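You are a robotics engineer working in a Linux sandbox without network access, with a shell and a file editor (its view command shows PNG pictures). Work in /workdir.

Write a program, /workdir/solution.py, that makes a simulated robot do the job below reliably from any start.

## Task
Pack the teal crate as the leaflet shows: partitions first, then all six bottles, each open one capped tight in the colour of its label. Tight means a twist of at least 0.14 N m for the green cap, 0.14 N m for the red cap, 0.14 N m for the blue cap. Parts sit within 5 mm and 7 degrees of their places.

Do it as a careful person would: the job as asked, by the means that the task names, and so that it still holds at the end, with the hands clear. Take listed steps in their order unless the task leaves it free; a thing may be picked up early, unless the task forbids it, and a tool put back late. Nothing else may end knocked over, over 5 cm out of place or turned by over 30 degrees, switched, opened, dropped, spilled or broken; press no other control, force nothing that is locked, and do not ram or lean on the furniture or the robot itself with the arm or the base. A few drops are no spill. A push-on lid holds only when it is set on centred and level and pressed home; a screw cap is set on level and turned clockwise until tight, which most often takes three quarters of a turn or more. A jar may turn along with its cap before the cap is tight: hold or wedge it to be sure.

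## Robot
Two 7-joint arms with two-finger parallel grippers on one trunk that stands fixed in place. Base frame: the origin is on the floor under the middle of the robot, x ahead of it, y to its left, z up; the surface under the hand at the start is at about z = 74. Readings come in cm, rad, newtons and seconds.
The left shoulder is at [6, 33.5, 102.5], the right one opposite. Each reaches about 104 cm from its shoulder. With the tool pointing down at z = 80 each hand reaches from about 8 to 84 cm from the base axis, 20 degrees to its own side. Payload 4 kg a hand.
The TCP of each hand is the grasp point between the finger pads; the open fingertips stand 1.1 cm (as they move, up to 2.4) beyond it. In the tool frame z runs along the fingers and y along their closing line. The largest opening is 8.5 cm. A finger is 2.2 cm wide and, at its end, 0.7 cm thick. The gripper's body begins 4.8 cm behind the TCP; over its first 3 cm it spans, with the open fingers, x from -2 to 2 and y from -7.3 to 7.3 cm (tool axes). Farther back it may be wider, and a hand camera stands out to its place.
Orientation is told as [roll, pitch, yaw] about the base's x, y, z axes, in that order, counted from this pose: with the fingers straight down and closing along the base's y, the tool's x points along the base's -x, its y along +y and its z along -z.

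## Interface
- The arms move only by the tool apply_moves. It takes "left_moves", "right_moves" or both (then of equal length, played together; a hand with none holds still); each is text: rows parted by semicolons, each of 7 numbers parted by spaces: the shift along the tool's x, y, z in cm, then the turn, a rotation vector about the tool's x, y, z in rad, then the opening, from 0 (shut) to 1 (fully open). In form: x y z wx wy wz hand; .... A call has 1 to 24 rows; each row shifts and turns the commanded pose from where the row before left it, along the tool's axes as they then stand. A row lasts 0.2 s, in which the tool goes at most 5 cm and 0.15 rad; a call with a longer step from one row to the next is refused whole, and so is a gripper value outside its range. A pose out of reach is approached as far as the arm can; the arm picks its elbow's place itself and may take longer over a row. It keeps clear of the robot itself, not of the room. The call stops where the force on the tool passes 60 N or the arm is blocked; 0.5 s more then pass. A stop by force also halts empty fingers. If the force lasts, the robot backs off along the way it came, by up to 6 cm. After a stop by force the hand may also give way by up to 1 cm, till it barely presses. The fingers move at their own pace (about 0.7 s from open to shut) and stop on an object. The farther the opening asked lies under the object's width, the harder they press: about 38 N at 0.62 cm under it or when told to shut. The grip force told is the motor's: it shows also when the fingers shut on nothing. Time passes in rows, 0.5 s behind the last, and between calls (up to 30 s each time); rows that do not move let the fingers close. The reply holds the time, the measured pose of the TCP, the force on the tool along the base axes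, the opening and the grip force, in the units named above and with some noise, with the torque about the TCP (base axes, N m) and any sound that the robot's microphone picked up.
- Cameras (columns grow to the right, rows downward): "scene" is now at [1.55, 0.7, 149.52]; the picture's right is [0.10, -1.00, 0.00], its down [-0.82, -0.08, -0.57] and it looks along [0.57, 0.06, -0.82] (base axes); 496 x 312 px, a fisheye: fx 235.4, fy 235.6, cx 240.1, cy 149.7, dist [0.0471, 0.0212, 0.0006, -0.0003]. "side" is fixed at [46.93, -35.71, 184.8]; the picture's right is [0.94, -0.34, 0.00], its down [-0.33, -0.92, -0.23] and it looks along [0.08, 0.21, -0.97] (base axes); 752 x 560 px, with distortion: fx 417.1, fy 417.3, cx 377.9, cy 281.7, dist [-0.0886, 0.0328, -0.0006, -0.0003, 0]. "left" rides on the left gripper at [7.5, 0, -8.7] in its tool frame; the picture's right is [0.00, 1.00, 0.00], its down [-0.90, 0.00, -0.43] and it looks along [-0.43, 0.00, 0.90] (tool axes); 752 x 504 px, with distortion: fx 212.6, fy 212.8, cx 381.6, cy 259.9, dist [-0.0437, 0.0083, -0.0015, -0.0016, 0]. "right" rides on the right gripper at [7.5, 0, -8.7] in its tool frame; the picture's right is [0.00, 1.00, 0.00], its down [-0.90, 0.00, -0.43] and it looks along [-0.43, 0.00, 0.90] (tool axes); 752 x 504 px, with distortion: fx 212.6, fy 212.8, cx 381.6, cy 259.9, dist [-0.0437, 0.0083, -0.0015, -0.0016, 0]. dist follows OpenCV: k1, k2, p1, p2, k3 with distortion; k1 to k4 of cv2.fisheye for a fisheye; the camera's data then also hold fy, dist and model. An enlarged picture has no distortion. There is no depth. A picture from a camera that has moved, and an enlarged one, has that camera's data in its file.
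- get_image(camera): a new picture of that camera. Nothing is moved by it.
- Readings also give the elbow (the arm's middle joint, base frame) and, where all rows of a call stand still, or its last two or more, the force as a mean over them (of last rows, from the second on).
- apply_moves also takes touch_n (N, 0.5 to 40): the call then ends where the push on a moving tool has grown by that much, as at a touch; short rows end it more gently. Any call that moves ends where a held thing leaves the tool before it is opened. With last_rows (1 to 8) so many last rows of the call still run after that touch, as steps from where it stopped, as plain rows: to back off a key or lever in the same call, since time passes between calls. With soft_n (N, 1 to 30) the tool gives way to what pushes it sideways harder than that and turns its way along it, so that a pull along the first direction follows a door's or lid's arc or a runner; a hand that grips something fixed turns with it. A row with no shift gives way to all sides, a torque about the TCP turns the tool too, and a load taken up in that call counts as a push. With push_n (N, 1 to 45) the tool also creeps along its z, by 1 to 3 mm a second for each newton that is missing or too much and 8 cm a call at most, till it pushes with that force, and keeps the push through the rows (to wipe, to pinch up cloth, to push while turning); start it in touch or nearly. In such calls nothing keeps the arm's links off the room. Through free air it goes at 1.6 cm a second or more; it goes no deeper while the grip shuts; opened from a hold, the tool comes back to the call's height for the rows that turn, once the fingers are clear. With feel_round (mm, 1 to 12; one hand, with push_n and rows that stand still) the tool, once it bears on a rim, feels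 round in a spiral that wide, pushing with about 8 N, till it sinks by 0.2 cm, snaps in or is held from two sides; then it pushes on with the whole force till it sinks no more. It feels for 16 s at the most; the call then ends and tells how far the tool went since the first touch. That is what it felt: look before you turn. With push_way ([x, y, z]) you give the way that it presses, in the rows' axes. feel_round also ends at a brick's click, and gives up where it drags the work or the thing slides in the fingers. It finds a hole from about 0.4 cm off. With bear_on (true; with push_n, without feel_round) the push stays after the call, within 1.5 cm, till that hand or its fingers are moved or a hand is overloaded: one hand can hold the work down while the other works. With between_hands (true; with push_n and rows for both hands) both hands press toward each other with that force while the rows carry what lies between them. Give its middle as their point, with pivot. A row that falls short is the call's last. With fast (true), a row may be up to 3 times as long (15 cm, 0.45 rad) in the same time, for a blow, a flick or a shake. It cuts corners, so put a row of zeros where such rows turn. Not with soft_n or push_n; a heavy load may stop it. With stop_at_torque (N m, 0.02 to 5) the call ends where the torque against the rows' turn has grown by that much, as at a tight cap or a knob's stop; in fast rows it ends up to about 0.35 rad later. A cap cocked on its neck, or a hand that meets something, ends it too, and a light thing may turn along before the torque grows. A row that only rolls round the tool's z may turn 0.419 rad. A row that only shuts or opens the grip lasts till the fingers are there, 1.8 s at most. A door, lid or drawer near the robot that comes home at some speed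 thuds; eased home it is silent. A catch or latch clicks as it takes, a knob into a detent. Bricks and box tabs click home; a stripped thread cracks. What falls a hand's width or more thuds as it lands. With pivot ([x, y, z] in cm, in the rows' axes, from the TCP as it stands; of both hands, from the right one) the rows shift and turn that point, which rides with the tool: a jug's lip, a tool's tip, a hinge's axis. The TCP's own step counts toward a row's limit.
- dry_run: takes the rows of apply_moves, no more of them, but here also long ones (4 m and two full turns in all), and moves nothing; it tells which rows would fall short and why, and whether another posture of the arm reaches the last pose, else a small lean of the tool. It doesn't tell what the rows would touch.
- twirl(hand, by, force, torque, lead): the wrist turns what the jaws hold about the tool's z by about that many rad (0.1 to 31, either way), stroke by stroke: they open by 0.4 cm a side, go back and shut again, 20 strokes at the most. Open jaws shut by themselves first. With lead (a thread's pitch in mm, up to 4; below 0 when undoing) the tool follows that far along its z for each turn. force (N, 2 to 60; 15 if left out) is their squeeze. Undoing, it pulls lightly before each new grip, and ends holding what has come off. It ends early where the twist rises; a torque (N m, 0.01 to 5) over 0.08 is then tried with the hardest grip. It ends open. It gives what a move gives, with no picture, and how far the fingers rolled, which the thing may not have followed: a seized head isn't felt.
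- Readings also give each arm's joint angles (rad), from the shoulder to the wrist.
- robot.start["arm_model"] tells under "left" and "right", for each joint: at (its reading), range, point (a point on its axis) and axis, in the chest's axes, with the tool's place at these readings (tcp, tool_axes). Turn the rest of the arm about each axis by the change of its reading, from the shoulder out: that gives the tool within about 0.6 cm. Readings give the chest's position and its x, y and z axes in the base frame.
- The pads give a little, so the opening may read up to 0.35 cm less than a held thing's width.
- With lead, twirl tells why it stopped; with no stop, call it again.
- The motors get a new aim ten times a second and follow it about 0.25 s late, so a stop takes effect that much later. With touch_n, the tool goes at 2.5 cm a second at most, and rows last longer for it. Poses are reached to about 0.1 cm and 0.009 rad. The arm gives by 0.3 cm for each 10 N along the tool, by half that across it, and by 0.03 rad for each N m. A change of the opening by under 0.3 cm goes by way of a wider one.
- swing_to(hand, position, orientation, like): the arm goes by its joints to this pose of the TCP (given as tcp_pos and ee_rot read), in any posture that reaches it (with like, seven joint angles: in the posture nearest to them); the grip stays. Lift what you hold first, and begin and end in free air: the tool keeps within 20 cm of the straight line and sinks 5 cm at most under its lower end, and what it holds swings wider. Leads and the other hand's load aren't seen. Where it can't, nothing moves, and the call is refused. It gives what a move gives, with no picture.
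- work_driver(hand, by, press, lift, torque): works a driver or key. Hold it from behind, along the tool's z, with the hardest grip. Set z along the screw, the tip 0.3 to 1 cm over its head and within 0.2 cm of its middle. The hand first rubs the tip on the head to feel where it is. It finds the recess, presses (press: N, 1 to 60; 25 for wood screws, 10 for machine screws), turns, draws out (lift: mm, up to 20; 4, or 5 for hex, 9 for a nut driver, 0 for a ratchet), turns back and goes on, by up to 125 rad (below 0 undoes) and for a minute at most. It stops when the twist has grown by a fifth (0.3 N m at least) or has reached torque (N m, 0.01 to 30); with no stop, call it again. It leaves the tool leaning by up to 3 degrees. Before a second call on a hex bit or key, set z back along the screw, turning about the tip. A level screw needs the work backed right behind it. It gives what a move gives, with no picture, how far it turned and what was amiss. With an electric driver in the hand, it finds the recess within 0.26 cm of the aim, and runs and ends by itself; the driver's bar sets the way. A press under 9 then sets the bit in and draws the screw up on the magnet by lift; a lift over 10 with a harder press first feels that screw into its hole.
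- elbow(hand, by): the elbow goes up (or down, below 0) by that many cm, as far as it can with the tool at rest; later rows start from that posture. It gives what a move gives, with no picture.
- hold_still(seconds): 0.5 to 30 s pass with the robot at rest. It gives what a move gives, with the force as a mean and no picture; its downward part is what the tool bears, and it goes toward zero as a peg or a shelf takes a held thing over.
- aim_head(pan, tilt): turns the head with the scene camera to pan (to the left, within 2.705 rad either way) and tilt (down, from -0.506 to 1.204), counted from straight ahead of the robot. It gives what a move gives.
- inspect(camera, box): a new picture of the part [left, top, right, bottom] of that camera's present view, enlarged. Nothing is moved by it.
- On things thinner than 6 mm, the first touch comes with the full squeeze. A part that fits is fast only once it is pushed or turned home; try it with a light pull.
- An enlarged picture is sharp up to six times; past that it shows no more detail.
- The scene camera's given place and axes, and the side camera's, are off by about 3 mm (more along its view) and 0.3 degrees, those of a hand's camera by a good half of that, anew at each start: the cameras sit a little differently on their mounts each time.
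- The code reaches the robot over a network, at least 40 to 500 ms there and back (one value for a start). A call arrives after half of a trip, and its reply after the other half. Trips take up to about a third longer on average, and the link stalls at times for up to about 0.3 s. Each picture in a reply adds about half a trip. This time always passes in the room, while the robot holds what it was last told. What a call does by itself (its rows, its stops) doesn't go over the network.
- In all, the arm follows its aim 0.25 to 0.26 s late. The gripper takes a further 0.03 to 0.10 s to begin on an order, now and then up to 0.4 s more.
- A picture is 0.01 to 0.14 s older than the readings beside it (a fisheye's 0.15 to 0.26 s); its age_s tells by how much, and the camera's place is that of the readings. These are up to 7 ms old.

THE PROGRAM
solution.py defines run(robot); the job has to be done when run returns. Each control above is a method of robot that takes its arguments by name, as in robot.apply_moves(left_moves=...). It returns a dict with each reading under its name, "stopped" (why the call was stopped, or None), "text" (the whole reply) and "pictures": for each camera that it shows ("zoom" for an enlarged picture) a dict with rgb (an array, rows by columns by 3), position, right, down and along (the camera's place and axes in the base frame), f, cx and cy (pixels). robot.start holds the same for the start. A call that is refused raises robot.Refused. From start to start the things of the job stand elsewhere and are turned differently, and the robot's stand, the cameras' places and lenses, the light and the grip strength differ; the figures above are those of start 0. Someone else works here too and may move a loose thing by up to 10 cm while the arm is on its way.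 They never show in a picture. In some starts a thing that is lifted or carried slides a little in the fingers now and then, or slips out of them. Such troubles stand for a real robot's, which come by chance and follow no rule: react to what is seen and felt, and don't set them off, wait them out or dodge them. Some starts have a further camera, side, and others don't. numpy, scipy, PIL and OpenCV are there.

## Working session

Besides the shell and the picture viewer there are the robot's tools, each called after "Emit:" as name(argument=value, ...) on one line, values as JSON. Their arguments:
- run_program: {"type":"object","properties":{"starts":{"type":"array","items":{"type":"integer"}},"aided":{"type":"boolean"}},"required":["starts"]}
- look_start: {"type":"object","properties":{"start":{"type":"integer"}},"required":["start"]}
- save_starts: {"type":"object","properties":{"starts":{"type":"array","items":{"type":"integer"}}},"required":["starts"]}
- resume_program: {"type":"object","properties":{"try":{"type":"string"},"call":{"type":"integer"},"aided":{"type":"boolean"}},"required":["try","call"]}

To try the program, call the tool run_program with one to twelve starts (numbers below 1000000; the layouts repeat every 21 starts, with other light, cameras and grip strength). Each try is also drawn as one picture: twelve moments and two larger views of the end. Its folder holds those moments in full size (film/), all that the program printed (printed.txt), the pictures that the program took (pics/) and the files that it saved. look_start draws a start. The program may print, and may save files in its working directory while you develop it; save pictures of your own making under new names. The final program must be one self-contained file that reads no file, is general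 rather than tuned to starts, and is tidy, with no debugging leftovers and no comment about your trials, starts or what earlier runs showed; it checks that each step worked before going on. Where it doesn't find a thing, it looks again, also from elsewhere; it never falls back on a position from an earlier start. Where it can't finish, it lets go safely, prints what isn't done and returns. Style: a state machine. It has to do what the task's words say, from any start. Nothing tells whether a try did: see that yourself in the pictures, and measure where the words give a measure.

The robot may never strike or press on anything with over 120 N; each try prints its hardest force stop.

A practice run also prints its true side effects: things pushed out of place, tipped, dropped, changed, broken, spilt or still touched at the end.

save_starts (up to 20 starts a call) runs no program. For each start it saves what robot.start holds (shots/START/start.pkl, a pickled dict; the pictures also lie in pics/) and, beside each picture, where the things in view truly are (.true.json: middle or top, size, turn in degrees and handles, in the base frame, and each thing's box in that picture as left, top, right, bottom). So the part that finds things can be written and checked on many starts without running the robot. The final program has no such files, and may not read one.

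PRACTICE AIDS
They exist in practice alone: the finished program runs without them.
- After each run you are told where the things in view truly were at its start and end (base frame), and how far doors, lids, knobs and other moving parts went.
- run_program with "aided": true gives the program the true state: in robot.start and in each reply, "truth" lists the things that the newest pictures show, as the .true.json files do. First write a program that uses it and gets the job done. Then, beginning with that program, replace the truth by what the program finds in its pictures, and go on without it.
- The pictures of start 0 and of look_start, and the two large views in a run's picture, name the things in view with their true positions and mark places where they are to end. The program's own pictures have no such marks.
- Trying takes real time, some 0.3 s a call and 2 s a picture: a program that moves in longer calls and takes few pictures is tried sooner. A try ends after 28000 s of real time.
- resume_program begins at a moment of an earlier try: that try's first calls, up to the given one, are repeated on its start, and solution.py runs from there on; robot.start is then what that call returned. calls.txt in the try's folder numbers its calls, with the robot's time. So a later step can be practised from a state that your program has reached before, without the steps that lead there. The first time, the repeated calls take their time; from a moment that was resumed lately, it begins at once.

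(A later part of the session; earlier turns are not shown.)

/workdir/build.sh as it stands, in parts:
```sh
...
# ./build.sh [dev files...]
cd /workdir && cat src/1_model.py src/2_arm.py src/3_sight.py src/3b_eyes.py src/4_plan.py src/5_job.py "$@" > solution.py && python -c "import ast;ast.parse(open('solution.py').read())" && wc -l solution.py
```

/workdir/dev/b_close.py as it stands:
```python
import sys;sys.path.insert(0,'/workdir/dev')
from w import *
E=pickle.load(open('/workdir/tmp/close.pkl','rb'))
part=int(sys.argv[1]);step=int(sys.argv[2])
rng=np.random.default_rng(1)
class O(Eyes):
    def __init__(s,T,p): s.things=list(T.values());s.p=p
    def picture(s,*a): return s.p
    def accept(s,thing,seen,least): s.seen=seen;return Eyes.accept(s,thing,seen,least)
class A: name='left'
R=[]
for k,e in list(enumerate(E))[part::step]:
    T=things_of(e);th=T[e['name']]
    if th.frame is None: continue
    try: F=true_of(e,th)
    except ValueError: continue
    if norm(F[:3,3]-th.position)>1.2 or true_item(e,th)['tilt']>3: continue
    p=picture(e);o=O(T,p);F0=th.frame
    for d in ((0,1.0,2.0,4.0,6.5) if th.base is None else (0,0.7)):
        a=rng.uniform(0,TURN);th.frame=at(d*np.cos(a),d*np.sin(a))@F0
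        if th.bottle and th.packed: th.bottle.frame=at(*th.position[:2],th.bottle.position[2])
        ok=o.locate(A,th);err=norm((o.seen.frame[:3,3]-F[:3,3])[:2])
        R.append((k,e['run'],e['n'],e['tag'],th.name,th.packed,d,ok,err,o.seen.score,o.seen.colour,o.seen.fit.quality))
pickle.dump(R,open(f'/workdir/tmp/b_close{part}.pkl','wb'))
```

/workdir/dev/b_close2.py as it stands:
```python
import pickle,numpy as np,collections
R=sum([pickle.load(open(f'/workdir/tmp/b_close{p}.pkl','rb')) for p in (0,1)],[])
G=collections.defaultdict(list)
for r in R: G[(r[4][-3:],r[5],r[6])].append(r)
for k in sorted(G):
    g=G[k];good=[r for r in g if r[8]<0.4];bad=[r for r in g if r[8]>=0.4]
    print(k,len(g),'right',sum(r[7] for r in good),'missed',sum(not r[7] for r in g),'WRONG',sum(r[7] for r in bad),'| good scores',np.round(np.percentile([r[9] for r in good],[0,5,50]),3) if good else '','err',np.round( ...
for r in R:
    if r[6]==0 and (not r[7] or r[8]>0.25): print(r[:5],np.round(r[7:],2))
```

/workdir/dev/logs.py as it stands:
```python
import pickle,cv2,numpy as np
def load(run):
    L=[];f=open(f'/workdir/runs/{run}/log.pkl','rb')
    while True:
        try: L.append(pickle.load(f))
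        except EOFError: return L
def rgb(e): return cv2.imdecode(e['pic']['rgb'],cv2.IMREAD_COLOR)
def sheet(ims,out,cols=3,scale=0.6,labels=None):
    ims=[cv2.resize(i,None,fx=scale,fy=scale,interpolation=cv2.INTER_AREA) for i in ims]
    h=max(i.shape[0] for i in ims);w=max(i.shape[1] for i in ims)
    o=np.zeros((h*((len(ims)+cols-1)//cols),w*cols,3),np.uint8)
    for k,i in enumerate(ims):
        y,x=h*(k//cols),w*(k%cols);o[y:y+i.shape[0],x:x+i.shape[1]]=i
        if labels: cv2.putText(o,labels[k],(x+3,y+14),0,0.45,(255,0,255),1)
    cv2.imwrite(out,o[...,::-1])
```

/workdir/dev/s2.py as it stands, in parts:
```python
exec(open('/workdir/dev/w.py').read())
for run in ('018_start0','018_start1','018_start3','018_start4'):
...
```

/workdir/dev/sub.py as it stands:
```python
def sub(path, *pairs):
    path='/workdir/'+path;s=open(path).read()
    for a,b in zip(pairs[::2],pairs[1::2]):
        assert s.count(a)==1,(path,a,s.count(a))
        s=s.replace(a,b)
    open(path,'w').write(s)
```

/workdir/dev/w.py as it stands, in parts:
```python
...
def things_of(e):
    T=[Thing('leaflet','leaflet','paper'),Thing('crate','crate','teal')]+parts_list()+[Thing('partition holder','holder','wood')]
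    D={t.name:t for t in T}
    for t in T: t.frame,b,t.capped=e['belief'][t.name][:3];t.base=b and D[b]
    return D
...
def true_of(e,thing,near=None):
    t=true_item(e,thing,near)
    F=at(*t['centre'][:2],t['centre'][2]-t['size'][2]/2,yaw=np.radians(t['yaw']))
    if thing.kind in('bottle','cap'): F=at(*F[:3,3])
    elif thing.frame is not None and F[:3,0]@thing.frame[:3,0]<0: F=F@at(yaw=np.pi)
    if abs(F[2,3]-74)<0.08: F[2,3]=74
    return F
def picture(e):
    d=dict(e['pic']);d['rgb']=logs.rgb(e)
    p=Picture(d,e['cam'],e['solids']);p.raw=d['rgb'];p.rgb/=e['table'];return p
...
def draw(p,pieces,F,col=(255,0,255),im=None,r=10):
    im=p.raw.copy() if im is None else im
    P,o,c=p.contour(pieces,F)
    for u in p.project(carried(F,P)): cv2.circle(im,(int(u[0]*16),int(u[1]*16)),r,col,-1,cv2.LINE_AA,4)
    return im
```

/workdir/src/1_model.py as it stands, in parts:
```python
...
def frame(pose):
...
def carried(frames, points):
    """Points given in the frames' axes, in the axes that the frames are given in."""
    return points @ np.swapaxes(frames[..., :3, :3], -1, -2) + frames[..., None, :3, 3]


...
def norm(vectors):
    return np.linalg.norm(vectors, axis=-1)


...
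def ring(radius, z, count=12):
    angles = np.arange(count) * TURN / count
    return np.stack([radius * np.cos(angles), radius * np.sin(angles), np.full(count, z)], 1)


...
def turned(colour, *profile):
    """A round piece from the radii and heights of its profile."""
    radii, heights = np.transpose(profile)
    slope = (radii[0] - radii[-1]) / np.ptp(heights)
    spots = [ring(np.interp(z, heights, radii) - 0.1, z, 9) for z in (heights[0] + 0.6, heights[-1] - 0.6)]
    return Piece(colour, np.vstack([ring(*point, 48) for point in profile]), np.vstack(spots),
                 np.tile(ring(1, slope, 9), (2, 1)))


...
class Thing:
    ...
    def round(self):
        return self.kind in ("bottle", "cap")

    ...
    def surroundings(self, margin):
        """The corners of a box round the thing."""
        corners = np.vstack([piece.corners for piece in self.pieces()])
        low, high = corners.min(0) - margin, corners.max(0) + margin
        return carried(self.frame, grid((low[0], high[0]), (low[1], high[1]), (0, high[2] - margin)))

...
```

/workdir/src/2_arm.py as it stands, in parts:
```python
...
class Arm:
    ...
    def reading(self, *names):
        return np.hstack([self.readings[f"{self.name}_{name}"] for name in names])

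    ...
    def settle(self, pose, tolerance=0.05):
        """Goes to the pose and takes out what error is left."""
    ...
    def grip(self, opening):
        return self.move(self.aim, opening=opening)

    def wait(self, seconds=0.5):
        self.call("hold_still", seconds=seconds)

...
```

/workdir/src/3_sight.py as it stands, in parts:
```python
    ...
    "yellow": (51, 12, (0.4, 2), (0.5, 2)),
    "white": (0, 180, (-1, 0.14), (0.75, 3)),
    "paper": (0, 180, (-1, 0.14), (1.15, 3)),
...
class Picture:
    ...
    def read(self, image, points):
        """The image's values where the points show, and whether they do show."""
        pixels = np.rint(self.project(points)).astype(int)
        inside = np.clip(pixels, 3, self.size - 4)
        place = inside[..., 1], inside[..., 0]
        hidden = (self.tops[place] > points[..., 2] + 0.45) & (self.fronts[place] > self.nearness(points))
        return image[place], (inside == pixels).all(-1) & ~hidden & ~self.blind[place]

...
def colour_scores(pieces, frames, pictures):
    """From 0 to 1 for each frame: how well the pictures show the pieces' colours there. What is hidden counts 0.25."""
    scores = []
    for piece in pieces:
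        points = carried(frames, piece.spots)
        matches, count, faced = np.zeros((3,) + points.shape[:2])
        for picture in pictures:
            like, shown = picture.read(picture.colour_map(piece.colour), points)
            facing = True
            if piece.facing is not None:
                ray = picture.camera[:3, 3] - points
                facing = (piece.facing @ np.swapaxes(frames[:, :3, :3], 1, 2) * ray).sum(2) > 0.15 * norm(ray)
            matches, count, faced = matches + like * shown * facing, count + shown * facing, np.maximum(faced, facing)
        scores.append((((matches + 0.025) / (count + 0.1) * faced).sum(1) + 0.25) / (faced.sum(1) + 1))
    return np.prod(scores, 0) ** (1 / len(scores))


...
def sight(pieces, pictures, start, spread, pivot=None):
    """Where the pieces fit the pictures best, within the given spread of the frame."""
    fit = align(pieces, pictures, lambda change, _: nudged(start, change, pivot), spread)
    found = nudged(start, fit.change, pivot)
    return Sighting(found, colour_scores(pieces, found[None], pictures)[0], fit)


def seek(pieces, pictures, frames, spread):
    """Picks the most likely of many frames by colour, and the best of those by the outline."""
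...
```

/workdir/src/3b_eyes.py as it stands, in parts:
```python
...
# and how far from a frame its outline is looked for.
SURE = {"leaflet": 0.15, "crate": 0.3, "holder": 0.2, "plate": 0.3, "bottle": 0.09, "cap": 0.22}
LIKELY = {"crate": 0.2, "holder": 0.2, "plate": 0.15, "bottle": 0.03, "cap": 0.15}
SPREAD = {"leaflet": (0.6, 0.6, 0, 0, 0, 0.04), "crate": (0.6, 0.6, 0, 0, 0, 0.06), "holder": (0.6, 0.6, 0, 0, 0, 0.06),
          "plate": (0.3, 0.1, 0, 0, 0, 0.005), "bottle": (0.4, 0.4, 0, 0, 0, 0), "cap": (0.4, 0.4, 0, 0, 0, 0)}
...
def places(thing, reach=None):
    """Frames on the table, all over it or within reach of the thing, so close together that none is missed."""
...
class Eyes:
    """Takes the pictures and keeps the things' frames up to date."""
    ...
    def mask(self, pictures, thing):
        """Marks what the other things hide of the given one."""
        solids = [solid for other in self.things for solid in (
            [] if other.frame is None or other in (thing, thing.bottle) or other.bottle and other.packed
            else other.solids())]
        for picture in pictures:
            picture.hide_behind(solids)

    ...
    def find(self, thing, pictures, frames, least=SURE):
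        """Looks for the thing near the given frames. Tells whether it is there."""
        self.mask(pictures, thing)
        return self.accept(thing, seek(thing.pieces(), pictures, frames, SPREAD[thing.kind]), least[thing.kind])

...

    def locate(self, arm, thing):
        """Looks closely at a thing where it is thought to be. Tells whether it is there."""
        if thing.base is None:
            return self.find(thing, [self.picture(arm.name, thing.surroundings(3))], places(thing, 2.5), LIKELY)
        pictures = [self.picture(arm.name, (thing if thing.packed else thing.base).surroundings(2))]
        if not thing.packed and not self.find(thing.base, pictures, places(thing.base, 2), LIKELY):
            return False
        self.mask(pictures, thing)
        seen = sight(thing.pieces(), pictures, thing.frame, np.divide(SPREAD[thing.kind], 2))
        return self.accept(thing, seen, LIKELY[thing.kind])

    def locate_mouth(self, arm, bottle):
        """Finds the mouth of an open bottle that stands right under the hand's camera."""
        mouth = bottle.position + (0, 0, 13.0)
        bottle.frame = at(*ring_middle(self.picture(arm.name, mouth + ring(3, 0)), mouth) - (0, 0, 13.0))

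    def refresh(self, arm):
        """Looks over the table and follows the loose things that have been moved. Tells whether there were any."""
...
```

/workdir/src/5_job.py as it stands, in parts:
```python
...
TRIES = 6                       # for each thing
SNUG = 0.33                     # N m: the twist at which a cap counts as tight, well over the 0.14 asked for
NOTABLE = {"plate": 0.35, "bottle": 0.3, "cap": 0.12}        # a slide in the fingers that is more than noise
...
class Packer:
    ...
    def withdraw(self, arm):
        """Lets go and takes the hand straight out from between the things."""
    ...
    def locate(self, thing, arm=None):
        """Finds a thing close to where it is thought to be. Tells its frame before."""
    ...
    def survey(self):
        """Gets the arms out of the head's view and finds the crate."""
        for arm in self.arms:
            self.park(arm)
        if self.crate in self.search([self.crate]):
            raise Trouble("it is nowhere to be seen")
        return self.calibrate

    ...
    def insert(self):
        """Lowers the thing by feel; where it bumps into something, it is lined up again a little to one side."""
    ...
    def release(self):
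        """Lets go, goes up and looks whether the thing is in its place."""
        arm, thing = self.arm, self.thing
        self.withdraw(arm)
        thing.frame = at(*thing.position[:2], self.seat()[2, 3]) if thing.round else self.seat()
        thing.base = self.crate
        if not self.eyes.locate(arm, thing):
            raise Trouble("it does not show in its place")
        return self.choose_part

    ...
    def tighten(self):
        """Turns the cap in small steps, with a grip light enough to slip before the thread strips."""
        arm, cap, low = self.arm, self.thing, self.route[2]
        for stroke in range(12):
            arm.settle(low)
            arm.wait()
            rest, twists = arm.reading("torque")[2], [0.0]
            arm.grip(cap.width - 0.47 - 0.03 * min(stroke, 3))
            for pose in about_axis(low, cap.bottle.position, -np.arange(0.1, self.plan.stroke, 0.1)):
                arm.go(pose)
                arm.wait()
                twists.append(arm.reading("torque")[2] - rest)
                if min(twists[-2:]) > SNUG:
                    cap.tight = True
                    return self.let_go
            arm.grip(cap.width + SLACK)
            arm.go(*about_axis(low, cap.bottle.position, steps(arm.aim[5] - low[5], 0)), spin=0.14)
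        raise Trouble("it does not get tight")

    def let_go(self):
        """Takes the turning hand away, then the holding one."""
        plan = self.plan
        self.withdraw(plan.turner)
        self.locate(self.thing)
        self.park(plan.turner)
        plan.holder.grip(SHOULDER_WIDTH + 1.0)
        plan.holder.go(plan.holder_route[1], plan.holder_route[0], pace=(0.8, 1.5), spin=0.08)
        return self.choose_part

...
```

View /workdir/tmp/a.png

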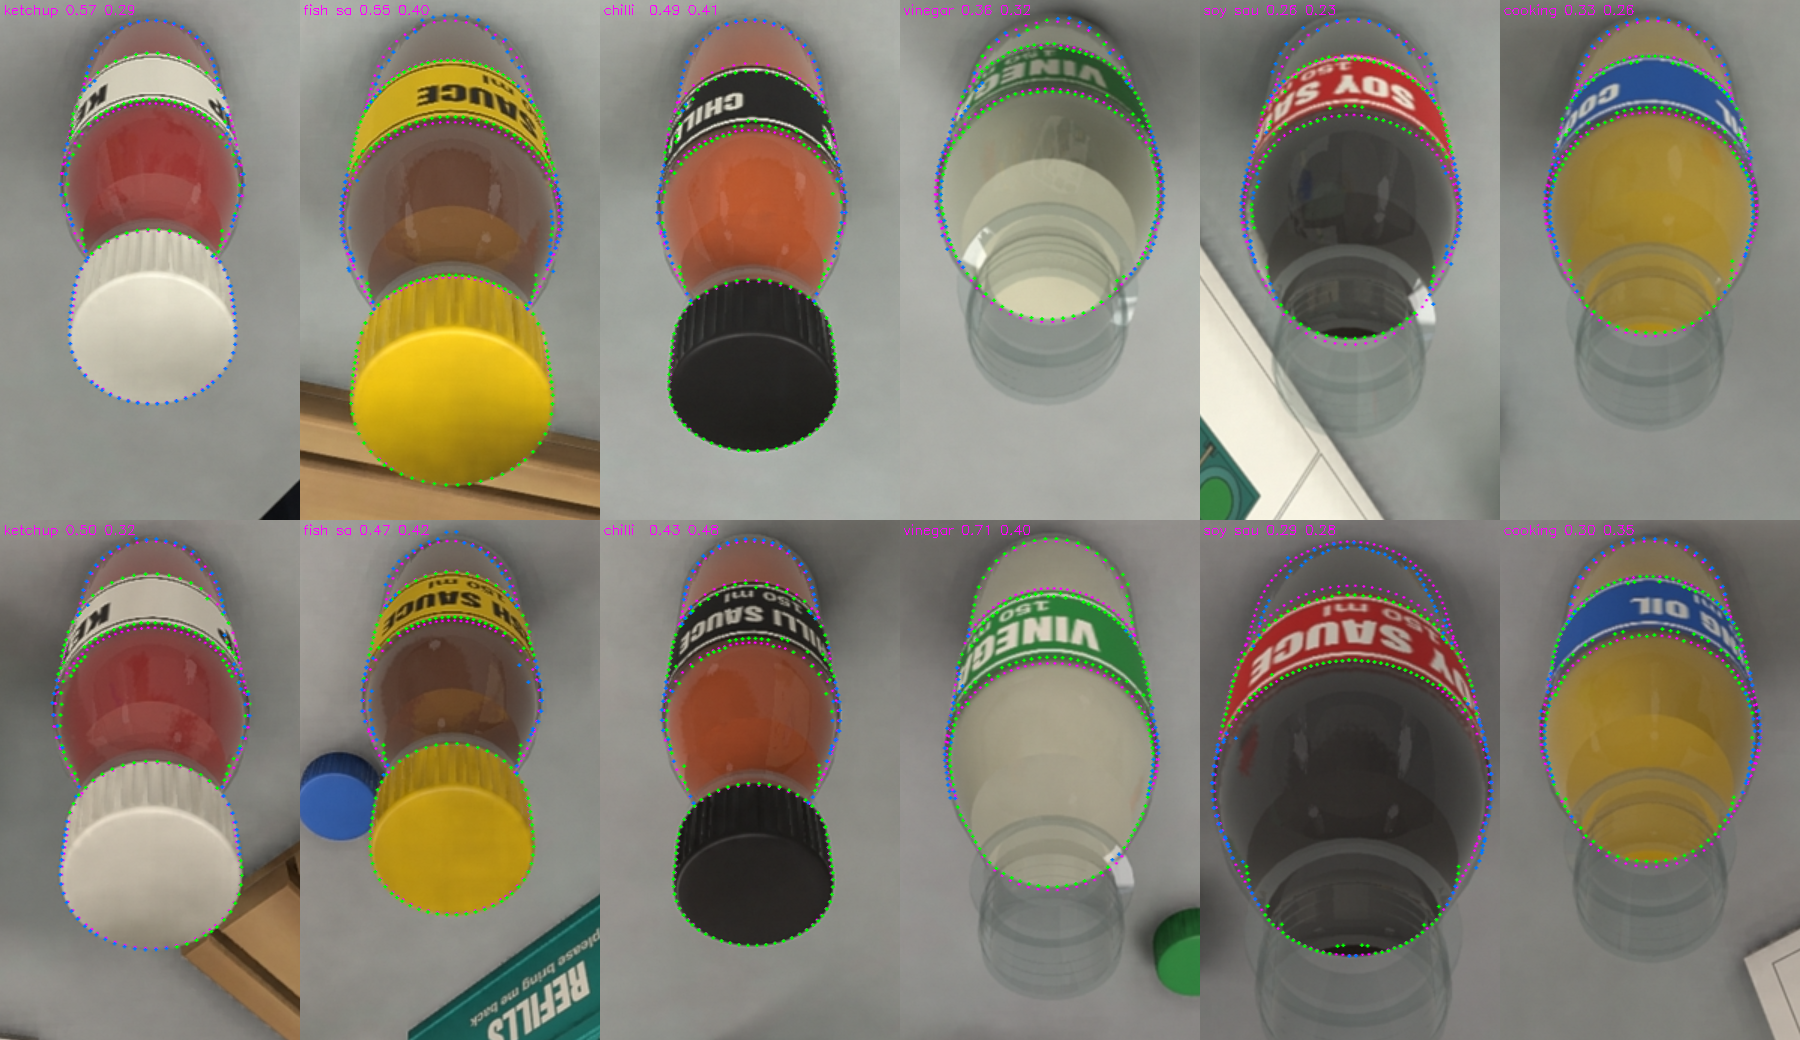

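```bash
cd /workdir && cat dev/s1.py dev/s2.py dev/sub.py && cat > dev/mk_survey.py <<'E'
import sys;sys.path.insert(0,'/workdir/dev')
from w import *
out=[]
for d in sorted(glob.glob('/workdir/runs/01[89]_*'))+sorted(glob.glob('/workdir/runs/02*')):
    run=os.path.basename(d)
    if not os.path.exists(d+'/log.pkl'): continue
    L=[e for e in logs.load(run) if e['tag']=='choose_side'][:4]
    if len(L)==4 and L[-1]['truth']: out.append((run,L))
print(len(out));pickle.dump(out,open('/workdir/tmp/survey.pkl','wb'))
E
python dev/mk_survey.py; cat > dev/b_survey.py <<'E'
import sys;sys.path.insert(0,'/workdir/dev')
from w import *
E=pickle.load(open('/workdir/tmp/survey.pkl','rb'))
class O(Eyes):
    def __init__(s,T): s.things=list(T.values())
    def accept(s,thing,seen,least): s.seen=seen;return Eyes.accept(s,thing,seen,least)
for run,L in E[int(sys.argv[1])::2]:
    T=things_of(L[0]);o=O(T);P=[picture(e) for e in L];row=[]
    for th in T.values():
        if th.round: th.frame=None
    for th in T.values():
        if not th.round: continue
        F=true_of(L[-1],th,np.zeros(3));fr=places(th)
        o.find(th,P,fr[norm(fr[:,:3,3]-F[:3,3])>5],collections.defaultdict(lambda:9));wrong=o.seen.score if norm(o.seen.frame[:3,3]-F[:3,3])>1 else 0
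        o.find(th,P,fr);err=norm(o.seen.frame[:3,3]-F[:3,3])
        row.append(f"{th.name[:3]} {100*o.seen.score:2.0f}/{100*wrong:2.0f}{'!' if err>0.5 else ' '}")
    print(run[-9:],' '.join(row),flush=True)
E
export OMP_NUM_THREADS=1; (python dev/b_survey.py 0 & python dev/b_survey.py 1; wait)
```

```text
exec(open('/workdir/dev/w.py').read())
ims=[];lab=[]
for run,names in (('018_start1',('ketchup bottle','soy sauce bottle','chilli sauce bottle')),('018_start3',('vinegar bottle','fish sauce bottle')),('018_start4',('ketchup bottle',)),('018_start0',('soy sauce bottle','vinegar bottle'))):
    L=logs.load(run)
    for n in names:
        E=[e for e in L if e['name']==n and e['tag']=='approach']
        e=E[2];T=things_of(e);t=T[n];p=picture(e);mask([p],T,t);F=true_of(e,t)
        s=sight(t.pieces(),[p],F,SPREAD['bottle'])
        print(run,n,e['n'],round(s.score,2),round(s.fit.quality,2),[round(colour_scores([q],F[None],[p])[0],2) for q in t.pieces()],p.raw.shape)
        ims.append(draw(p,t.pieces(),F));lab.append(n)
logs.sheet(ims,'tmp/a.png',cols=4,scale=0.62,labels=lab)
exec(open('/workdir/dev/w.py').read())
for run in ('018_start0','018_start1','018_start3','018_start4'):
    L=logs.load(run);out=[];emp=[];pres=[]
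    for e in L:
        T=things_of(e);t=T[e['name']]
        if e['tag']=='grasp' and t.kind=='bottle':
            p=picture(e);mask([p],T,t)
            for d in ((7,0),(-7,0),(0,7),(0,-7)):
                u=copy.copy(t);u.frame=at(*d)@t.frame;s=seek(u.pieces(),[p],places(u,1.3),SPREAD['bottle'])
                if norm(s.frame[:3,3]-t.position)>1: out.append((round(s.score,3),round(s.colour,2),round(s.fit.quality,2)))
        if e['tag']=='release' and t.kind=='bottle':
            p=picture(e);mask([p],T,t);s=sight(t.pieces(),[p],t.frame,np.divide(SPREAD['bottle'],2));pres.append((round(s.score,3),round(s.colour,2),round(s.fit.quality,2)))
        if e['tag']=='release' and t.kind=='plate' and 'second' in t.name:
            p=picture(e)
            for b in T.values():
                if b.kind=='bottle':
                    mask([p],T,b);s=sight(b.pieces(),[p],T['crate'].frame@b.seat,np.divide(SPREAD['bottle'],2));emp.append((round(s.score,3),round(s.colour,2),round(s.fit.quality,2)))
    f=lambda x:np.array(x).tolist()
    print(run,'absent',f(sorted(out)[-4:]),'\n  empty cell',f(sorted(emp)[-3:]),'\n  in cell',f(pres))
def sub(path, *pairs):
    path='/workdir/'+path;s=open(path).read()
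    for a,b in zip(pairs[::2],pairs[1::2]):
        assert s.count(a)==1,(path,a,s.count(a))
        s=s.replace(a,b)
    open(path,'w').write(s)
15
18_start1 ket 27/ 7  fis 44/ 1  chi 34/ 1  vin 27/ 8  soy 35/ 3  coo 36/ 5  gre 43/ 8  red 58/ 5  blu 63/ 5 
18_start0 ket 38/ 5  fis 49/ 2  chi 40/ 2  vin 32/ 9  soy 41/ 4  coo 33/ 4  gre 60/ 7  red 68/ 6  blu 63/ 8 
18_start4 ket 34/ 2  fis 45/ 0  chi 31/ 5  vin 22/ 5  soy 27/ 3  coo 35/ 4  gre 49/ 7  red 34/ 9  blu 58/ 7 
18_start3 ket 42/ 6  fis 42/ 1  chi 35/ 5  vin 19/ 4  soy 30/ 2  coo 36/ 4  gre 79/11  red 72/ 6  blu 71/ 8 
9_start64 ket 24/ 5  fis 41/ 3  chi 26/ 3  vin 29/ 6  soy 33/ 3  coo 38/ 5  gre 43/ 6  red 60/ 6  blu 63/ 6 
9_start63 ket 33/ 5  fis 52/ 3  chi 41/ 3  vin 33/ 9  soy 40/ 4  coo 39/ 5  gre 71/ 7  red 67/ 7  blu 63/ 6 
9_start66 ket 43/ 2  fis 42/ 1  chi 31/ 1  vin 24/ 5  soy 28/ 3  coo 41/ 5  gre 60/10  red 73/ 7  blu 68/ 8 
9_start65 ket 38/ 5  fis 45/ 2  chi 34/ 2  vin 22/ 7  soy 37/ 4  coo 37/ 4  gre 60/ 6  red 52/ 8  blu 52/ 7 
9_start68 ket 32/ 6  fis 47/ 3  chi 23/ 3  vin 32/11  soy 33/ 4  coo 36/ 4  gre 77/ 4  red 54/ 6  blu 73/ 6 
9_start67 ket 33/ 2  fis 46/ 2  chi 36/ 4  vin 23/ 5  soy 30/ 3  coo 35/ 4  gre 58/ 6  red 43/ 8  blu 68/ 6 
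9_start70 ket 34/ 5  fis 49/ 1  chi 32/ 1  vin 29/ 6  soy 30/ 3  coo 34/ 3  gre 66/ 5  red 76/15  blu 81/14 
9_start69 ket 28/ 3  fis 45/ 1  chi 31/ 3  vin 29/ 3  soy 36/ 4  coo 33/ 4  gre 80/ 7  red 63/ 9  blu 75/ 7 
9_start72 ket 30/ 4  fis 44/ 1  chi 37/ 6  vin 32/ 6  soy 38/ 2  coo 35/17  gre 68/10  red 72/ 6  blu 77/10 
9_start71 ket 37/ 5  fis 38/ 2  chi 27/ 2  vin 19/ 6  soy 33/ 2  coo 34/ 4  gre 48/ 7  red 50/ 6  blu 69/ 9 
9_start73 ket 32/ 3  fis 45/ 2  chi 38/ 2  vin 26/ 2  soy 31/ 4  coo 33/ 5  gre 58/ 5  red 52/ 7  blu 75/ 7 
```

```bash
cd /workdir && cp -r src src_v3 && python - <<'E'
import sys;sys.path.insert(0,'dev')
from sub import sub
sub('src/3_sight.py','''    scores = []
    for piece in pieces:
        points = carried(frames, piece.spots)''','''    scores, weights = [], []
    for piece in pieces:
        points = carried(frames, piece.spots)''',
'''                facing = (piece.facing @ np.swapaxes(frames[:, :3, :3], 1, 2) * ray).sum(2) > 0.15 * norm(ray)
''','''                square = (piece.facing @ np.swapaxes(frames[:, :3, :3], 1, 2) * ray).sum(2) / norm(ray)
                facing = np.clip(2.5 * square - 0.25, 0, 1)
''',
'''        scores.append((((matches + 0.025) / (count + 0.1) * faced).sum(1) + 0.25) / (faced.sum(1) + 1))
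    return np.prod(scores, 0) ** (1 / len(scores))''','''        scores.append((((matches + 0.0075) / (count + 0.03) * faced).sum(1) + 0.125) / (faced.sum(1) + 0.5))
        weights.append(np.clip(faced.mean(1), 0.01, 0.35))
    return np.exp(np.average(np.log(scores), 0, np.array(weights)))''')
sub('src/1_model.py','''    spots = [ring(np.interp(z, heights, radii) - 0.1, z, 9) for z in (heights[0] + 0.6, heights[-1] - 0.6)]
''','''    spots = [ring(np.interp(z, heights, radii) - 0.04, z, 11) for z in heights[0] + np.ptp(heights) * np.array([0.2, 0.7])]
''','np.tile(ring(1, slope, 9), (2, 1))','np.tile(ring(1, slope, 11), (2, 1))')
sub('src/3_sight.py','"white": (0, 180, (-1, 0.14), (0.75, 3))','"white": (0, 180, (-1, 0.16), (0.6, 3))')
sub('src/3b_eyes.py','''        if thing.base is None:
            return self.find(thing, [self.picture(arm.name, thing.surroundings(3))], places(thing, 2.5), LIKELY)
        pictures = [self.picture(arm.name, (thing if thing.packed else thing.base).surroundings(2))]
        if not thing.packed and not self.find(thing.base, pictures, places(thing.base, 2), LIKELY):
            return False
        self.mask(pictures, thing)
        seen = sight(thing.pieces(), pictures, thing.frame, np.divide(SPREAD[thing.kind], 2))
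        return self.accept(thing, seen, LIKELY[thing.kind])
''','''        in_holder = thing.base and not thing.packed
        pictures = [self.picture(arm.name, thing.base.surroundings(2) if in_holder else thing.surroundings(2.5))]
        if in_holder and not self.find(thing.base, pictures, places(thing.base, 2), LIKELY):
            return False
        self.mask(pictures, thing)
        pieces, spread = thing.pieces(), np.array(SPREAD[thing.kind])
        seen = [sight(pieces, pictures, thing.frame, share * spread) for share in (0.5, 1.2)[:1 + thing.round]]
        if thing.base is None:
            seen.append(seek(pieces, pictures, places(thing, 2.5), spread))
        return self.accept(thing, max(seen, key=lambda sighting: sighting.score), LIKELY[thing.kind])
''')
E
export OMP_NUM_THREADS=1; (python dev/b_close.py 0 4 & python dev/b_close.py 1 4; wait); python dev/b_close2.py;  (python dev/b_survey.py 0 & python dev/b_survey.py 1; wait)
```

```text
('cap', False, 0) 23 right 23 missed 0 WRONG 0 | good scores [0.38  0.425 0.683] err [0.07 0.13 0.14] bad []
('cap', False, 1.0) 23 right 23 missed 0 WRONG 0 | good scores [0.38  0.445 0.694] err [0.07 0.13 0.14] bad []
('cap', False, 2.0) 23 right 23 missed 0 WRONG 0 | good scores [0.377 0.425 0.683] err [0.07 0.13 0.14] bad []
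('cap', False, 4.0) 23 right 23 missed 0 WRONG 0 | good scores [0.378 0.424 0.682] err [0.07 0.13 0.14] bad []
('cap', False, 6.5) 23 right 0 missed 23 WRONG 0 | good scores  err  bad [0.001 0.007 0.024 0.039]
('cap', True, 0) 74 right 74 missed 0 WRONG 0 | good scores [0.304 0.355 0.465] err [0.06 0.12 0.21] bad []
('cap', True, 0.7) 74 right 71 missed 3 WRONG 0 | good scores [0.07  0.183 0.456] err [0.07 0.18 0.29] bad [0.029]
('tle', False, 0) 95 right 95 missed 0 WRONG 0 | good scores [0.096 0.108 0.183] err [0.07 0.14 0.18] bad []
('tle', False, 1.0) 95 right 95 missed 0 WRONG 0 | good scores [0.095 0.105 0.185] err [0.07 0.15 0.19] bad []
('tle', False, 2.0) 95 right 95 missed 0 WRONG 0 | good scores [0.096 0.106 0.183] err [0.07 0.14 0.18] bad []
('tle', False, 4.0) 95 right 84 missed 10 WRONG 1 | good scores [0.056 0.1   0.182] err [0.08 0.16 0.3 ] bad [0.022 0.023 0.028 0.046]
('tle', False, 6.5) 95 right 0 missed 94 WRONG 1 | good scores  err  bad [0.027 0.029 0.03  0.047]
('tle', True, 0) 33 right 32 missed 1 WRONG 0 | good scores [0.025 0.079 0.178] err [0.06 0.12 0.13] bad []
('tle', True, 0.7) 33 right 32 missed 1 WRONG 0 | good scores [0.024 0.07  0.165] err [0.06 0.14 0.35] bad []
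(136, '019_start64', 147, 'release', 'cooking oil bottle') [0.   0.05 0.02 0.16 0.15]
18_start0 ket 43/ 9  fis 57/ 2  chi 47/ 2  vin 35/11  soy 48/ 3  coo 43/ 4  gre 63/ 7  red 72/ 6  blu 66/ 8 
18_start1 ket 31/ 4  fis 49/ 0  chi 42/ 0  vin 33/ 7  soy 41/ 3  coo 47/ 5  gre 45/ 8  red 60/ 5  blu 66/ 5 
18_start3 ket 49/10  fis 49/ 0  chi 39/ 5  vin 25/ 4  soy 38/ 3  coo 46/ 4  gre 83/12  red 76/ 7  blu 74/ 8 
18_start4 ket 41/ 9  fis 51/ 0  chi 37/ 5  vin 25/ 5  soy 35/ 4  coo 47/ 4  gre 51/ 7  red 35/ 9  blu 61/ 7 
9_start63 ket 37/ 7  fis 60/ 3  chi 51/ 3  vin 36/ 9  soy 47/ 4  coo 50/ 5  gre 74/ 7  red 71/ 7  blu 66/ 6 
9_start64 ket 28/ 6  fis 45/ 1  chi 31/ 1  vin 36/ 5  soy 41/ 3  coo 47/ 5  gre 45/ 6  red 62/ 6  blu 65/ 6 
9_start65 ket 43/ 4  fis 51/ 2  chi 41/ 2  vin 28/ 7  soy 44/ 2  coo 44/ 3  gre 63/ 6  red 54/ 8  blu 55/ 7 
9_start66 ket 50/ 9  fis 52/ 1  chi 33/ 1  vin 30/ 5  soy 35/ 3  coo 52/ 5  gre 63/10  red 76/ 7  blu 71/ 8 
9_start67 ket 40/ 9  fis 54/ 2  chi 44/ 3  vin 26/ 6  soy 35/ 3  coo 47/ 4  gre 60/ 6  red 45/ 8  blu 71/ 6 
9_start68 ket 35/ 3  fis 52/ 2  chi 25/ 2  vin 37/11  soy 37/ 3  coo 43/ 4  gre 80/ 4  red 57/ 6  blu 76/ 6 
9_start69 ket 32/ 5  fis 53/ 1  chi 36/ 3  vin 35/ 4  soy 44/ 4  coo 43/ 4  gre 84/ 7  red 66/ 9  blu 79/ 7 
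9_start70 ket 38/ 3  fis 55/ 1  chi 38/ 1  vin 33/ 5  soy 35/ 3  coo 45/ 5  gre 69/ 6  red 80/16  blu 85/15 
9_start71 ket 43/ 3  fis 44/ 1  chi 31/ 1  vin 25/ 8  soy 41/ 2  coo 44/ 4  gre 50/ 7  red 52/ 6  blu 72/ 9 
9_start72 ket 35/ 6  fis 48/ 1  chi 48/ 6  vin 36/ 6  soy 48/ 2  coo 41/19  gre 71/11  red 75/ 7  blu 81/10 
9_start73 ket 36/ 4  fis 51/ 2  chi 45/ 2  vin 32/ 5  soy 39/ 3  coo 44/ 4  gre 60/ 6  red 54/ 7  blu 78/ 7 
```

```bash
cd /workdir && grep -n "square" src/3_sight.py && grep -n "in_holder" src/3b_eyes.py | head -2 && cat > tmp/a.py <<'E'
import sys;sys.path.insert(0,'/workdir/dev')
from w import *
E=pickle.load(open('/workdir/tmp/close.pkl','rb'))
R=[]
for k,e in enumerate(E):
    if not e['name'].endswith('bottle') or e['tag']!='release': continue
    T=things_of(e);th=T[e['name']];p=picture(e);mask([p],T,th)
    s=sight(th.pieces(),[p],true_of(e,th),(.2,.2,0,0,0,0))
    R.append((s.score,k,s.colour,s.fit.quality,s.fit.points,[round(float(colour_scores([q],s.frame[None],[p])[0]),2) for q in th.pieces()],draw(p,th.pieces(),s.frame,r=16),th.name))
R.sort(key=lambda r:r[0])
for r in R[:8]: print(np.round(r[:5],2),r[5],r[7])
logs.sheet([r[6] for r in R[:6]],'/workdir/tmp/a.png',3,0.65,[r[7] for r in R[:6]])
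E
python tmp/a.py
```

```text
164:                square = (piece.facing @ np.swapaxes(frames[:, :3, :3], 1, 2) * ray).sum(2) / norm(ray)
165:                facing = np.clip(2.5 * square - 0.25, 0, 1)
162:        in_holder = thing.base and not thing.packed
163:        pictures = [self.picture(arm.name, thing.base.surroundings(2) if in_holder else thing.surroundings(2.5))]
[  0.02 136.     0.16   0.15 148.  ] [0.25, 0.17, 0.16] cooking oil bottle
[  0.08  28.     0.2    0.39 264.  ] [0.25, 0.26, 0.3, 0.13] chilli sauce bottle
[  0.08  89.     0.44   0.19 199.  ] [0.25, 0.38, 0.45] cooking oil bottle
[  0.09 133.     0.56   0.17 148.  ] [0.25, 0.18, 0.65] soy sauce bottle
[  0.1  259.     0.25   0.39 209.  ] [0.25, 0.22, 0.48, 0.13] chilli sauce bottle
[  0.1  220.     0.64   0.15 148.  ] [0.25, 0.17, 0.79] soy sauce bottle
[  0.1  180.     0.37   0.26 148.  ] [0.25, 0.18, 0.4] vinegar bottle
[  0.11  86.     0.51   0.21 198.  ] [0.25, 0.18, 0.71] soy sauce bottle
```

View /workdir/tmp/a.png

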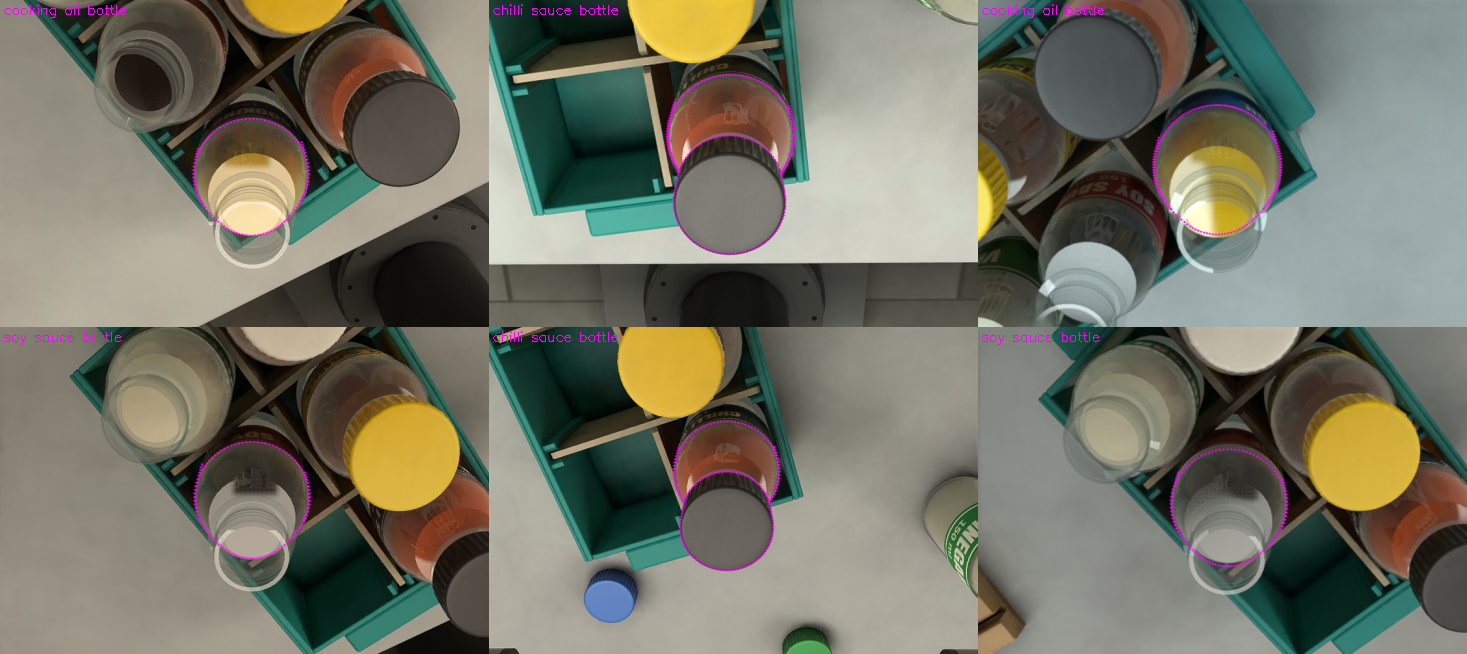

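```bash
cd /workdir && python - <<'E'
import sys;sys.path.insert(0,'dev')
from sub import sub
s=open('src/3b_eyes.py').read()
a=s.index('    def locate(self, arm, thing):');b=s.index('    def locate_mouth')
sub('src/3b_eyes.py',s[a:b],'''    def locate(self, arm, thing):
        """Looks closely at a thing where it is thought to be, if need be with the head too. Tells whether it is there."""
        in_holder, pictures = thing.base and not thing.packed, []
        for camera in (arm.name, "scene"):
            pictures.append(self.picture(camera, thing.base.surroundings(2) if in_holder else thing.surroundings(2.5)))
            if in_holder and not self.find(thing.base, pictures, places(thing.base, 2), LIKELY):
                continue
            self.mask(pictures, thing)
            pieces, spread = thing.pieces(), np.array(SPREAD[thing.kind])
            seen = [sight(pieces, pictures, thing.frame, share * spread) for share in (0.5, 1.2)[:1 + thing.round]]
            if thing.base is None:
                seen.append(seek(pieces, pictures, places(thing, 2.5), spread))
            if self.accept(thing, max(seen, key=lambda sighting: sighting.score), LIKELY[thing.kind]):
                return True
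        return False

''','"bottle": 0.09, "cap": 0.22}','"bottle": 0.14, "cap": 0.22}','"bottle": 0.03, "cap": 0.15}','"bottle": 0.055, "cap": 0.16}')
sub('src/5_job.py','SNUG = 0.33 ','SNUG = 0.29 ',
'''        arm, cap, low = self.arm, self.thing, self.route[2]
        for stroke in range(12):
            arm.settle(low)
            arm.wait()
            rest, twists = arm.reading("torque")[2], [0.0]
            arm.grip(cap.width - 0.47 - 0.03 * min(stroke, 3))
''','''        arm, cap, low, twists = self.arm, self.thing, self.route[2], [0.0]
        for stroke in range(8):
            arm.settle(low)
            arm.wait()
            rest = arm.reading("torque")[2]
            arm.grip(cap.width - 0.5 - 0.1 * stroke)
''','if min(twists[-2:]) > SNUG:','if np.mean(sorted(twists)[-2:]) > SNUG:',
'''        self.withdraw(arm)
        thing.frame = at(''','''        self.withdraw(arm)
        self.eyes.locate(arm, self.crate)
        thing.frame = at(''',
'''        self.withdraw(plan.turner)
        self.locate(self.thing)''','''        self.withdraw(plan.turner)
        self.eyes.locate(plan.turner, self.crate)
        self.locate(self.thing)''')
E
echo MOUTH; grep -h "mouth#" runs/019_start*/log.txt | sed 's/.*moved//' | cut -c1-70 | paste - - ; echo INHAND plates; for r in runs/019_start*; do awk '/^ *[0-9]+\.[0-9] c[0-9]+ /{on=($0 ~ /partition/)} on && /inhand/' $r/log.txt | sed -e 's/.*vs plan//' -e 's/  */ /g'| cut -c1-150; done
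```

```text
MOUTH
 [ 0.06 -0.06  0.  ] err [ 0.   -0.02  0.  ]	 [0.09 0.   0.  ] err [-0.05  0.04  0.  ]
 [-0.06  0.03  0.  ] err [-0.03  0.09  0.  ]	 [-0.18 -0.03  0.  ] err [-0.06 -0.03  0.  ]
 [0. 0. 0.] err [ 0.02 -0.04  0.  ]	 [0.09 0.03 0.  ] err [0.06 0.07 0.  ]
 [ 0.03 -0.06  0.  ] err [-0.02 -0.08  0.  ]	 [0.03 0.   0.  ] err [-0.05 -0.07  0.  ]
 [-0.03 -0.18  0.  ] err [ 0.02 -0.03  0.  ]	 [ 0.06 -0.06  0.  ] err [ 0.03 -0.07  0.  ]
 [-0.09  0.03  0.  ] err [ 0.05 -0.01  0.  ]	 [-0.03  0.    0.  ] err [-0.01  0.15  0.  ]
 [ 0.   -0.03  0.  ] err [0.02 0.07 0.  ]	 [0.03 0.06 0.  ] err [0.08 0.   0.  ]
 [0.   0.06 0.  ] err [-0.01  0.    0.  ]	 [ 0.06 -0.06  0.  ] err [0.04 0.04 0.  ]
 [-0.09  0.06  0.  ] err [0.09 0.04 0.  ]	 [0.03 0.   0.  ] err [0.02 0.12 0.  ]
 [0.15 0.   0.  ] err [0.03 0.03 0.  ]	 [ 0.06 -0.06  0.  ] err [ 0.05 -0.04  0.  ]
 [ 0.06 -0.06  0.  ] err [-0.01 -0.03  0.  ]	 [0.12 0.06 0.  ] err [0.07 0.09 0.  ]
 [ 0.03 -0.03  0.  ] err [0.05 0.08 0.  ]	 [0.03 0.03 0.  ] err [0.06 0.04 0.  ]
 [0.18 0.09 0.  ] err [0.05 0.04 0.  ]	
INHAND plates
 [-0.16 -0.04 0.16] 0.1 w 0.27 plan: err [0.1 0.01 0.05] yaw -0.2 seen: err [-0.05 0.08 -0.12] yaw -0.2
 [ 0.03 -0.02 0.11] -0.9 w 0.29 plan: err [-0.07 -0.03 0.08] yaw -0.0 seen: err [-0.08 -0.01 -0.03] yaw -0.0
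 [ 0.02 -0. -0.01] 0.6 w 0.29 plan: err [-0.13 -0.09 -0.03] yaw -0.4 seen: err [-0.09 -0.05 -0.02] yaw -0.4
 [ 0.01 -0.09 0.73] -0.3 w 0.29 plan: err [0.08 0. 0.58] yaw -0.9 seen: err [ 0.09 -0.09 -0.16] yaw -0.9
 [0. 0. 0.02] -0.1 w 0.25 plan: err [ 0.01 -0.03 0.06] yaw 0.4 seen: err [ 0.01 -0.03 0.04] yaw 0.4
 [-0.16 -0. 0.08] 2.6 w 0.27 plan: err [-0.07 0.02 0.1 ] yaw 0.2 TILT 3 seen: err [-0.06 -0.01 0.03] yaw 0.2 TILT 3
 [-0.11 0.01 0.16] -0.2 w 0.27 plan: err [-0.01 0.05 0.04] yaw 0.2 seen: err [-0.13 0.09 -0.11] yaw 0.2
 [-0.21 -0.15 0.35] 2.8 w 0.29 plan: err [-0.02 0.01 0.15] yaw -0.3 TILT 4 seen: err [-0.15 0.12 -0.2 ] yaw -0.3 TILT 4
 [ 0.32 -0. 2.11] -0.3 w 0.29 plan: err [-0.07 0.43 2.14] yaw 0.3 TILT 1 seen: err [-0.13 0.12 0.03] yaw 0.3 TILT 1
 [-0.07 -0.02 -0.02] 0.2 w 0.26 plan: err [-0.07 -0.02 -0.03] yaw -0.1 TILT 1 seen: err [-0.12 -0.05 -0.01] yaw -0.1 TILT 1
 [ 0.02 -0.05 0.14] -0.1 w 0.3 plan: err [-0.02 0.05 0.01] yaw -0.2 seen: err [ 0.03 0.07 -0.13] yaw -0.2
 [ 0.03 -0.04 0.08] 0.4 w 0.26 plan: err [-0.01 0.02 -0.04] yaw -0.2 seen: err [ 0.02 0.08 -0.12] yaw -0.2
 [-0.14 -0.08 0.15] 0.6 w 0.25 plan: err [-0.05 0.15 0.02] yaw 0.4 seen: err [ 0.03 0.04 -0.13] yaw 0.4
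 [ 0.17 -0.02 0.28] 0.2 w 0.28 plan: err [-0.15 -0.02 0.09] yaw 0.3 seen: err [ 0.04 -0.04 -0.19] yaw 0.3
 [ 0.01 -0.02 0.26] 0.2 w 0.28 plan: err [ 0.09 -0.04 0.03] yaw -0.4 seen: err [ 0.1 -0.06 -0.23] yaw -0.4
 [-0.15 -0. 0.1 ] 0.2 w 0.29 plan: err [ 0.04 -0.03 0.04] yaw -0.6 seen: err [-0.07 -0.12 -0.07] yaw -0.6
 [-0.14 0.01 0.16] 0.5 w 0.29 plan: err [-0.01 -0.01 0.08] yaw -0.5 seen: err [-0.12 -0.07 -0.08] yaw -0.5
 [-0.12 -0.06 0.12] -0.4 w 0.29 plan: err [ 0.1 -0.03 0.04] yaw -0.3 seen: err [-0.02 0.06 -0.09] yaw -0.3
 [ 0.01 -0.02 0.12] 0.9 w 0.27 plan: err [-0.08 0.04 0.05] yaw 0.4 seen: err [-0.09 0.1 -0.07] yaw 0.4
 [ 0.04 -0.06 0.11] 0.4 w 0.29 plan: err [ 0.09 -0.05 0.02] yaw 0.0 seen: err [ 0.17 -0.08 -0.1 ] yaw 0.0
 [ 0.12 -0.08 0. ] 0.1 w 0.3 plan: err [0.05 0.01 0.05] yaw -0.2 seen: err [ 0.01 -0.14 0.04] yaw -0.2
 [-0.11 -0.08 0.06] -0.2 w 0.29 plan: err [-0.01 0.04 -0.02] yaw 0.5 seen: err [ 0.1 -0.05 -0.08] yaw 0.5
 [-0.02 -0.01 0.15] -0.1 w 0.27 plan: err [-0.05 0.01 0.07] yaw -0.0 seen: err [-0.08 0. -0.08] yaw -0.0
 [ 0.08 -0.02 0.19] -0.4 w 0.28 plan: err [-0.04 0.08 0.09] yaw 0.2 seen: err [-0.05 0.02 -0.1 ] yaw 0.2
 [ 0.35 -0.01 0.51] -4.5 w 0.28 plan: err [ 0.02 -0.13 0.44] yaw -0.0 TILT 5 seen: err [-0. 0.01 -0.05] yaw 0.0 TILT 5
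 [-0.07 -0.04 -0.01] 0.1 w 0.29 plan: err [-0.02 0.01 -0.11] yaw -0.3 seen: err [ 0.03 -0.05 -0.11] yaw -0.3
 [ 0.21 -0.08 0.13] 0.4 w 0.27 plan: err [-0.08 0.08 -0.06] yaw -0.0 seen: err [ 0.15 0.01 -0.19] yaw -0.0
 [ 0.12 -0.03 0.06] -0.1 w 0.27 plan: err [ 0.02 -0.06 -0.09] yaw -0.1 seen: err [ 0.14 -0.09 -0.15] yaw -0.1
 [ 0.14 -0.03 0.18] 0.3 w 0.27 plan: err [ 0. 0.04 -0. ] yaw 0.5 seen: err [ 0.15 0.01 -0.18] yaw 0.5
 [-0.05 0.03 -0.03] -0.2 w 0.29 plan: err [-0.04 -0.09 0.01] yaw -0.6 TILT 1 seen: err [-0.02 -0.02 0.04] yaw -0.6 TILT 1
 [-0.04 -0.01 -0. ] -0.1 w 0.27 plan: err [-0.01 -0.02 -0.09] yaw -0.3 seen: err [ 0.03 -0. -0.09] yaw -0.3
 [ 0.13 -0.02 0.01] 0.3 w 0.29 plan: err [-0.01 -0.01 0.07] yaw 0.1 seen: err [ 0.14 -0.02 0.06] yaw 0.1
 [-0.04 -0.02 0.13] -0.1 w 0.28 plan: err [ 0.04 -0. 0.05] yaw 0.4 seen: err [ 0.02 0.04 -0.08] yaw 0.4
 [-0.06 0.01 0.03] 0.1 w 0.28 plan: err [-0.03 0.07 -0. ] yaw -0.3 seen: err [-0.08 0.07 -0.04] yaw -0.3
 [-0.17 0. 0.21] 3.0 w 0.29 plan: err [-0.09 -0.05 0.27] yaw 0.4 TILT 4 seen: err [-0.07 -0.05 0.06] yaw 0.4 TILT 4
```

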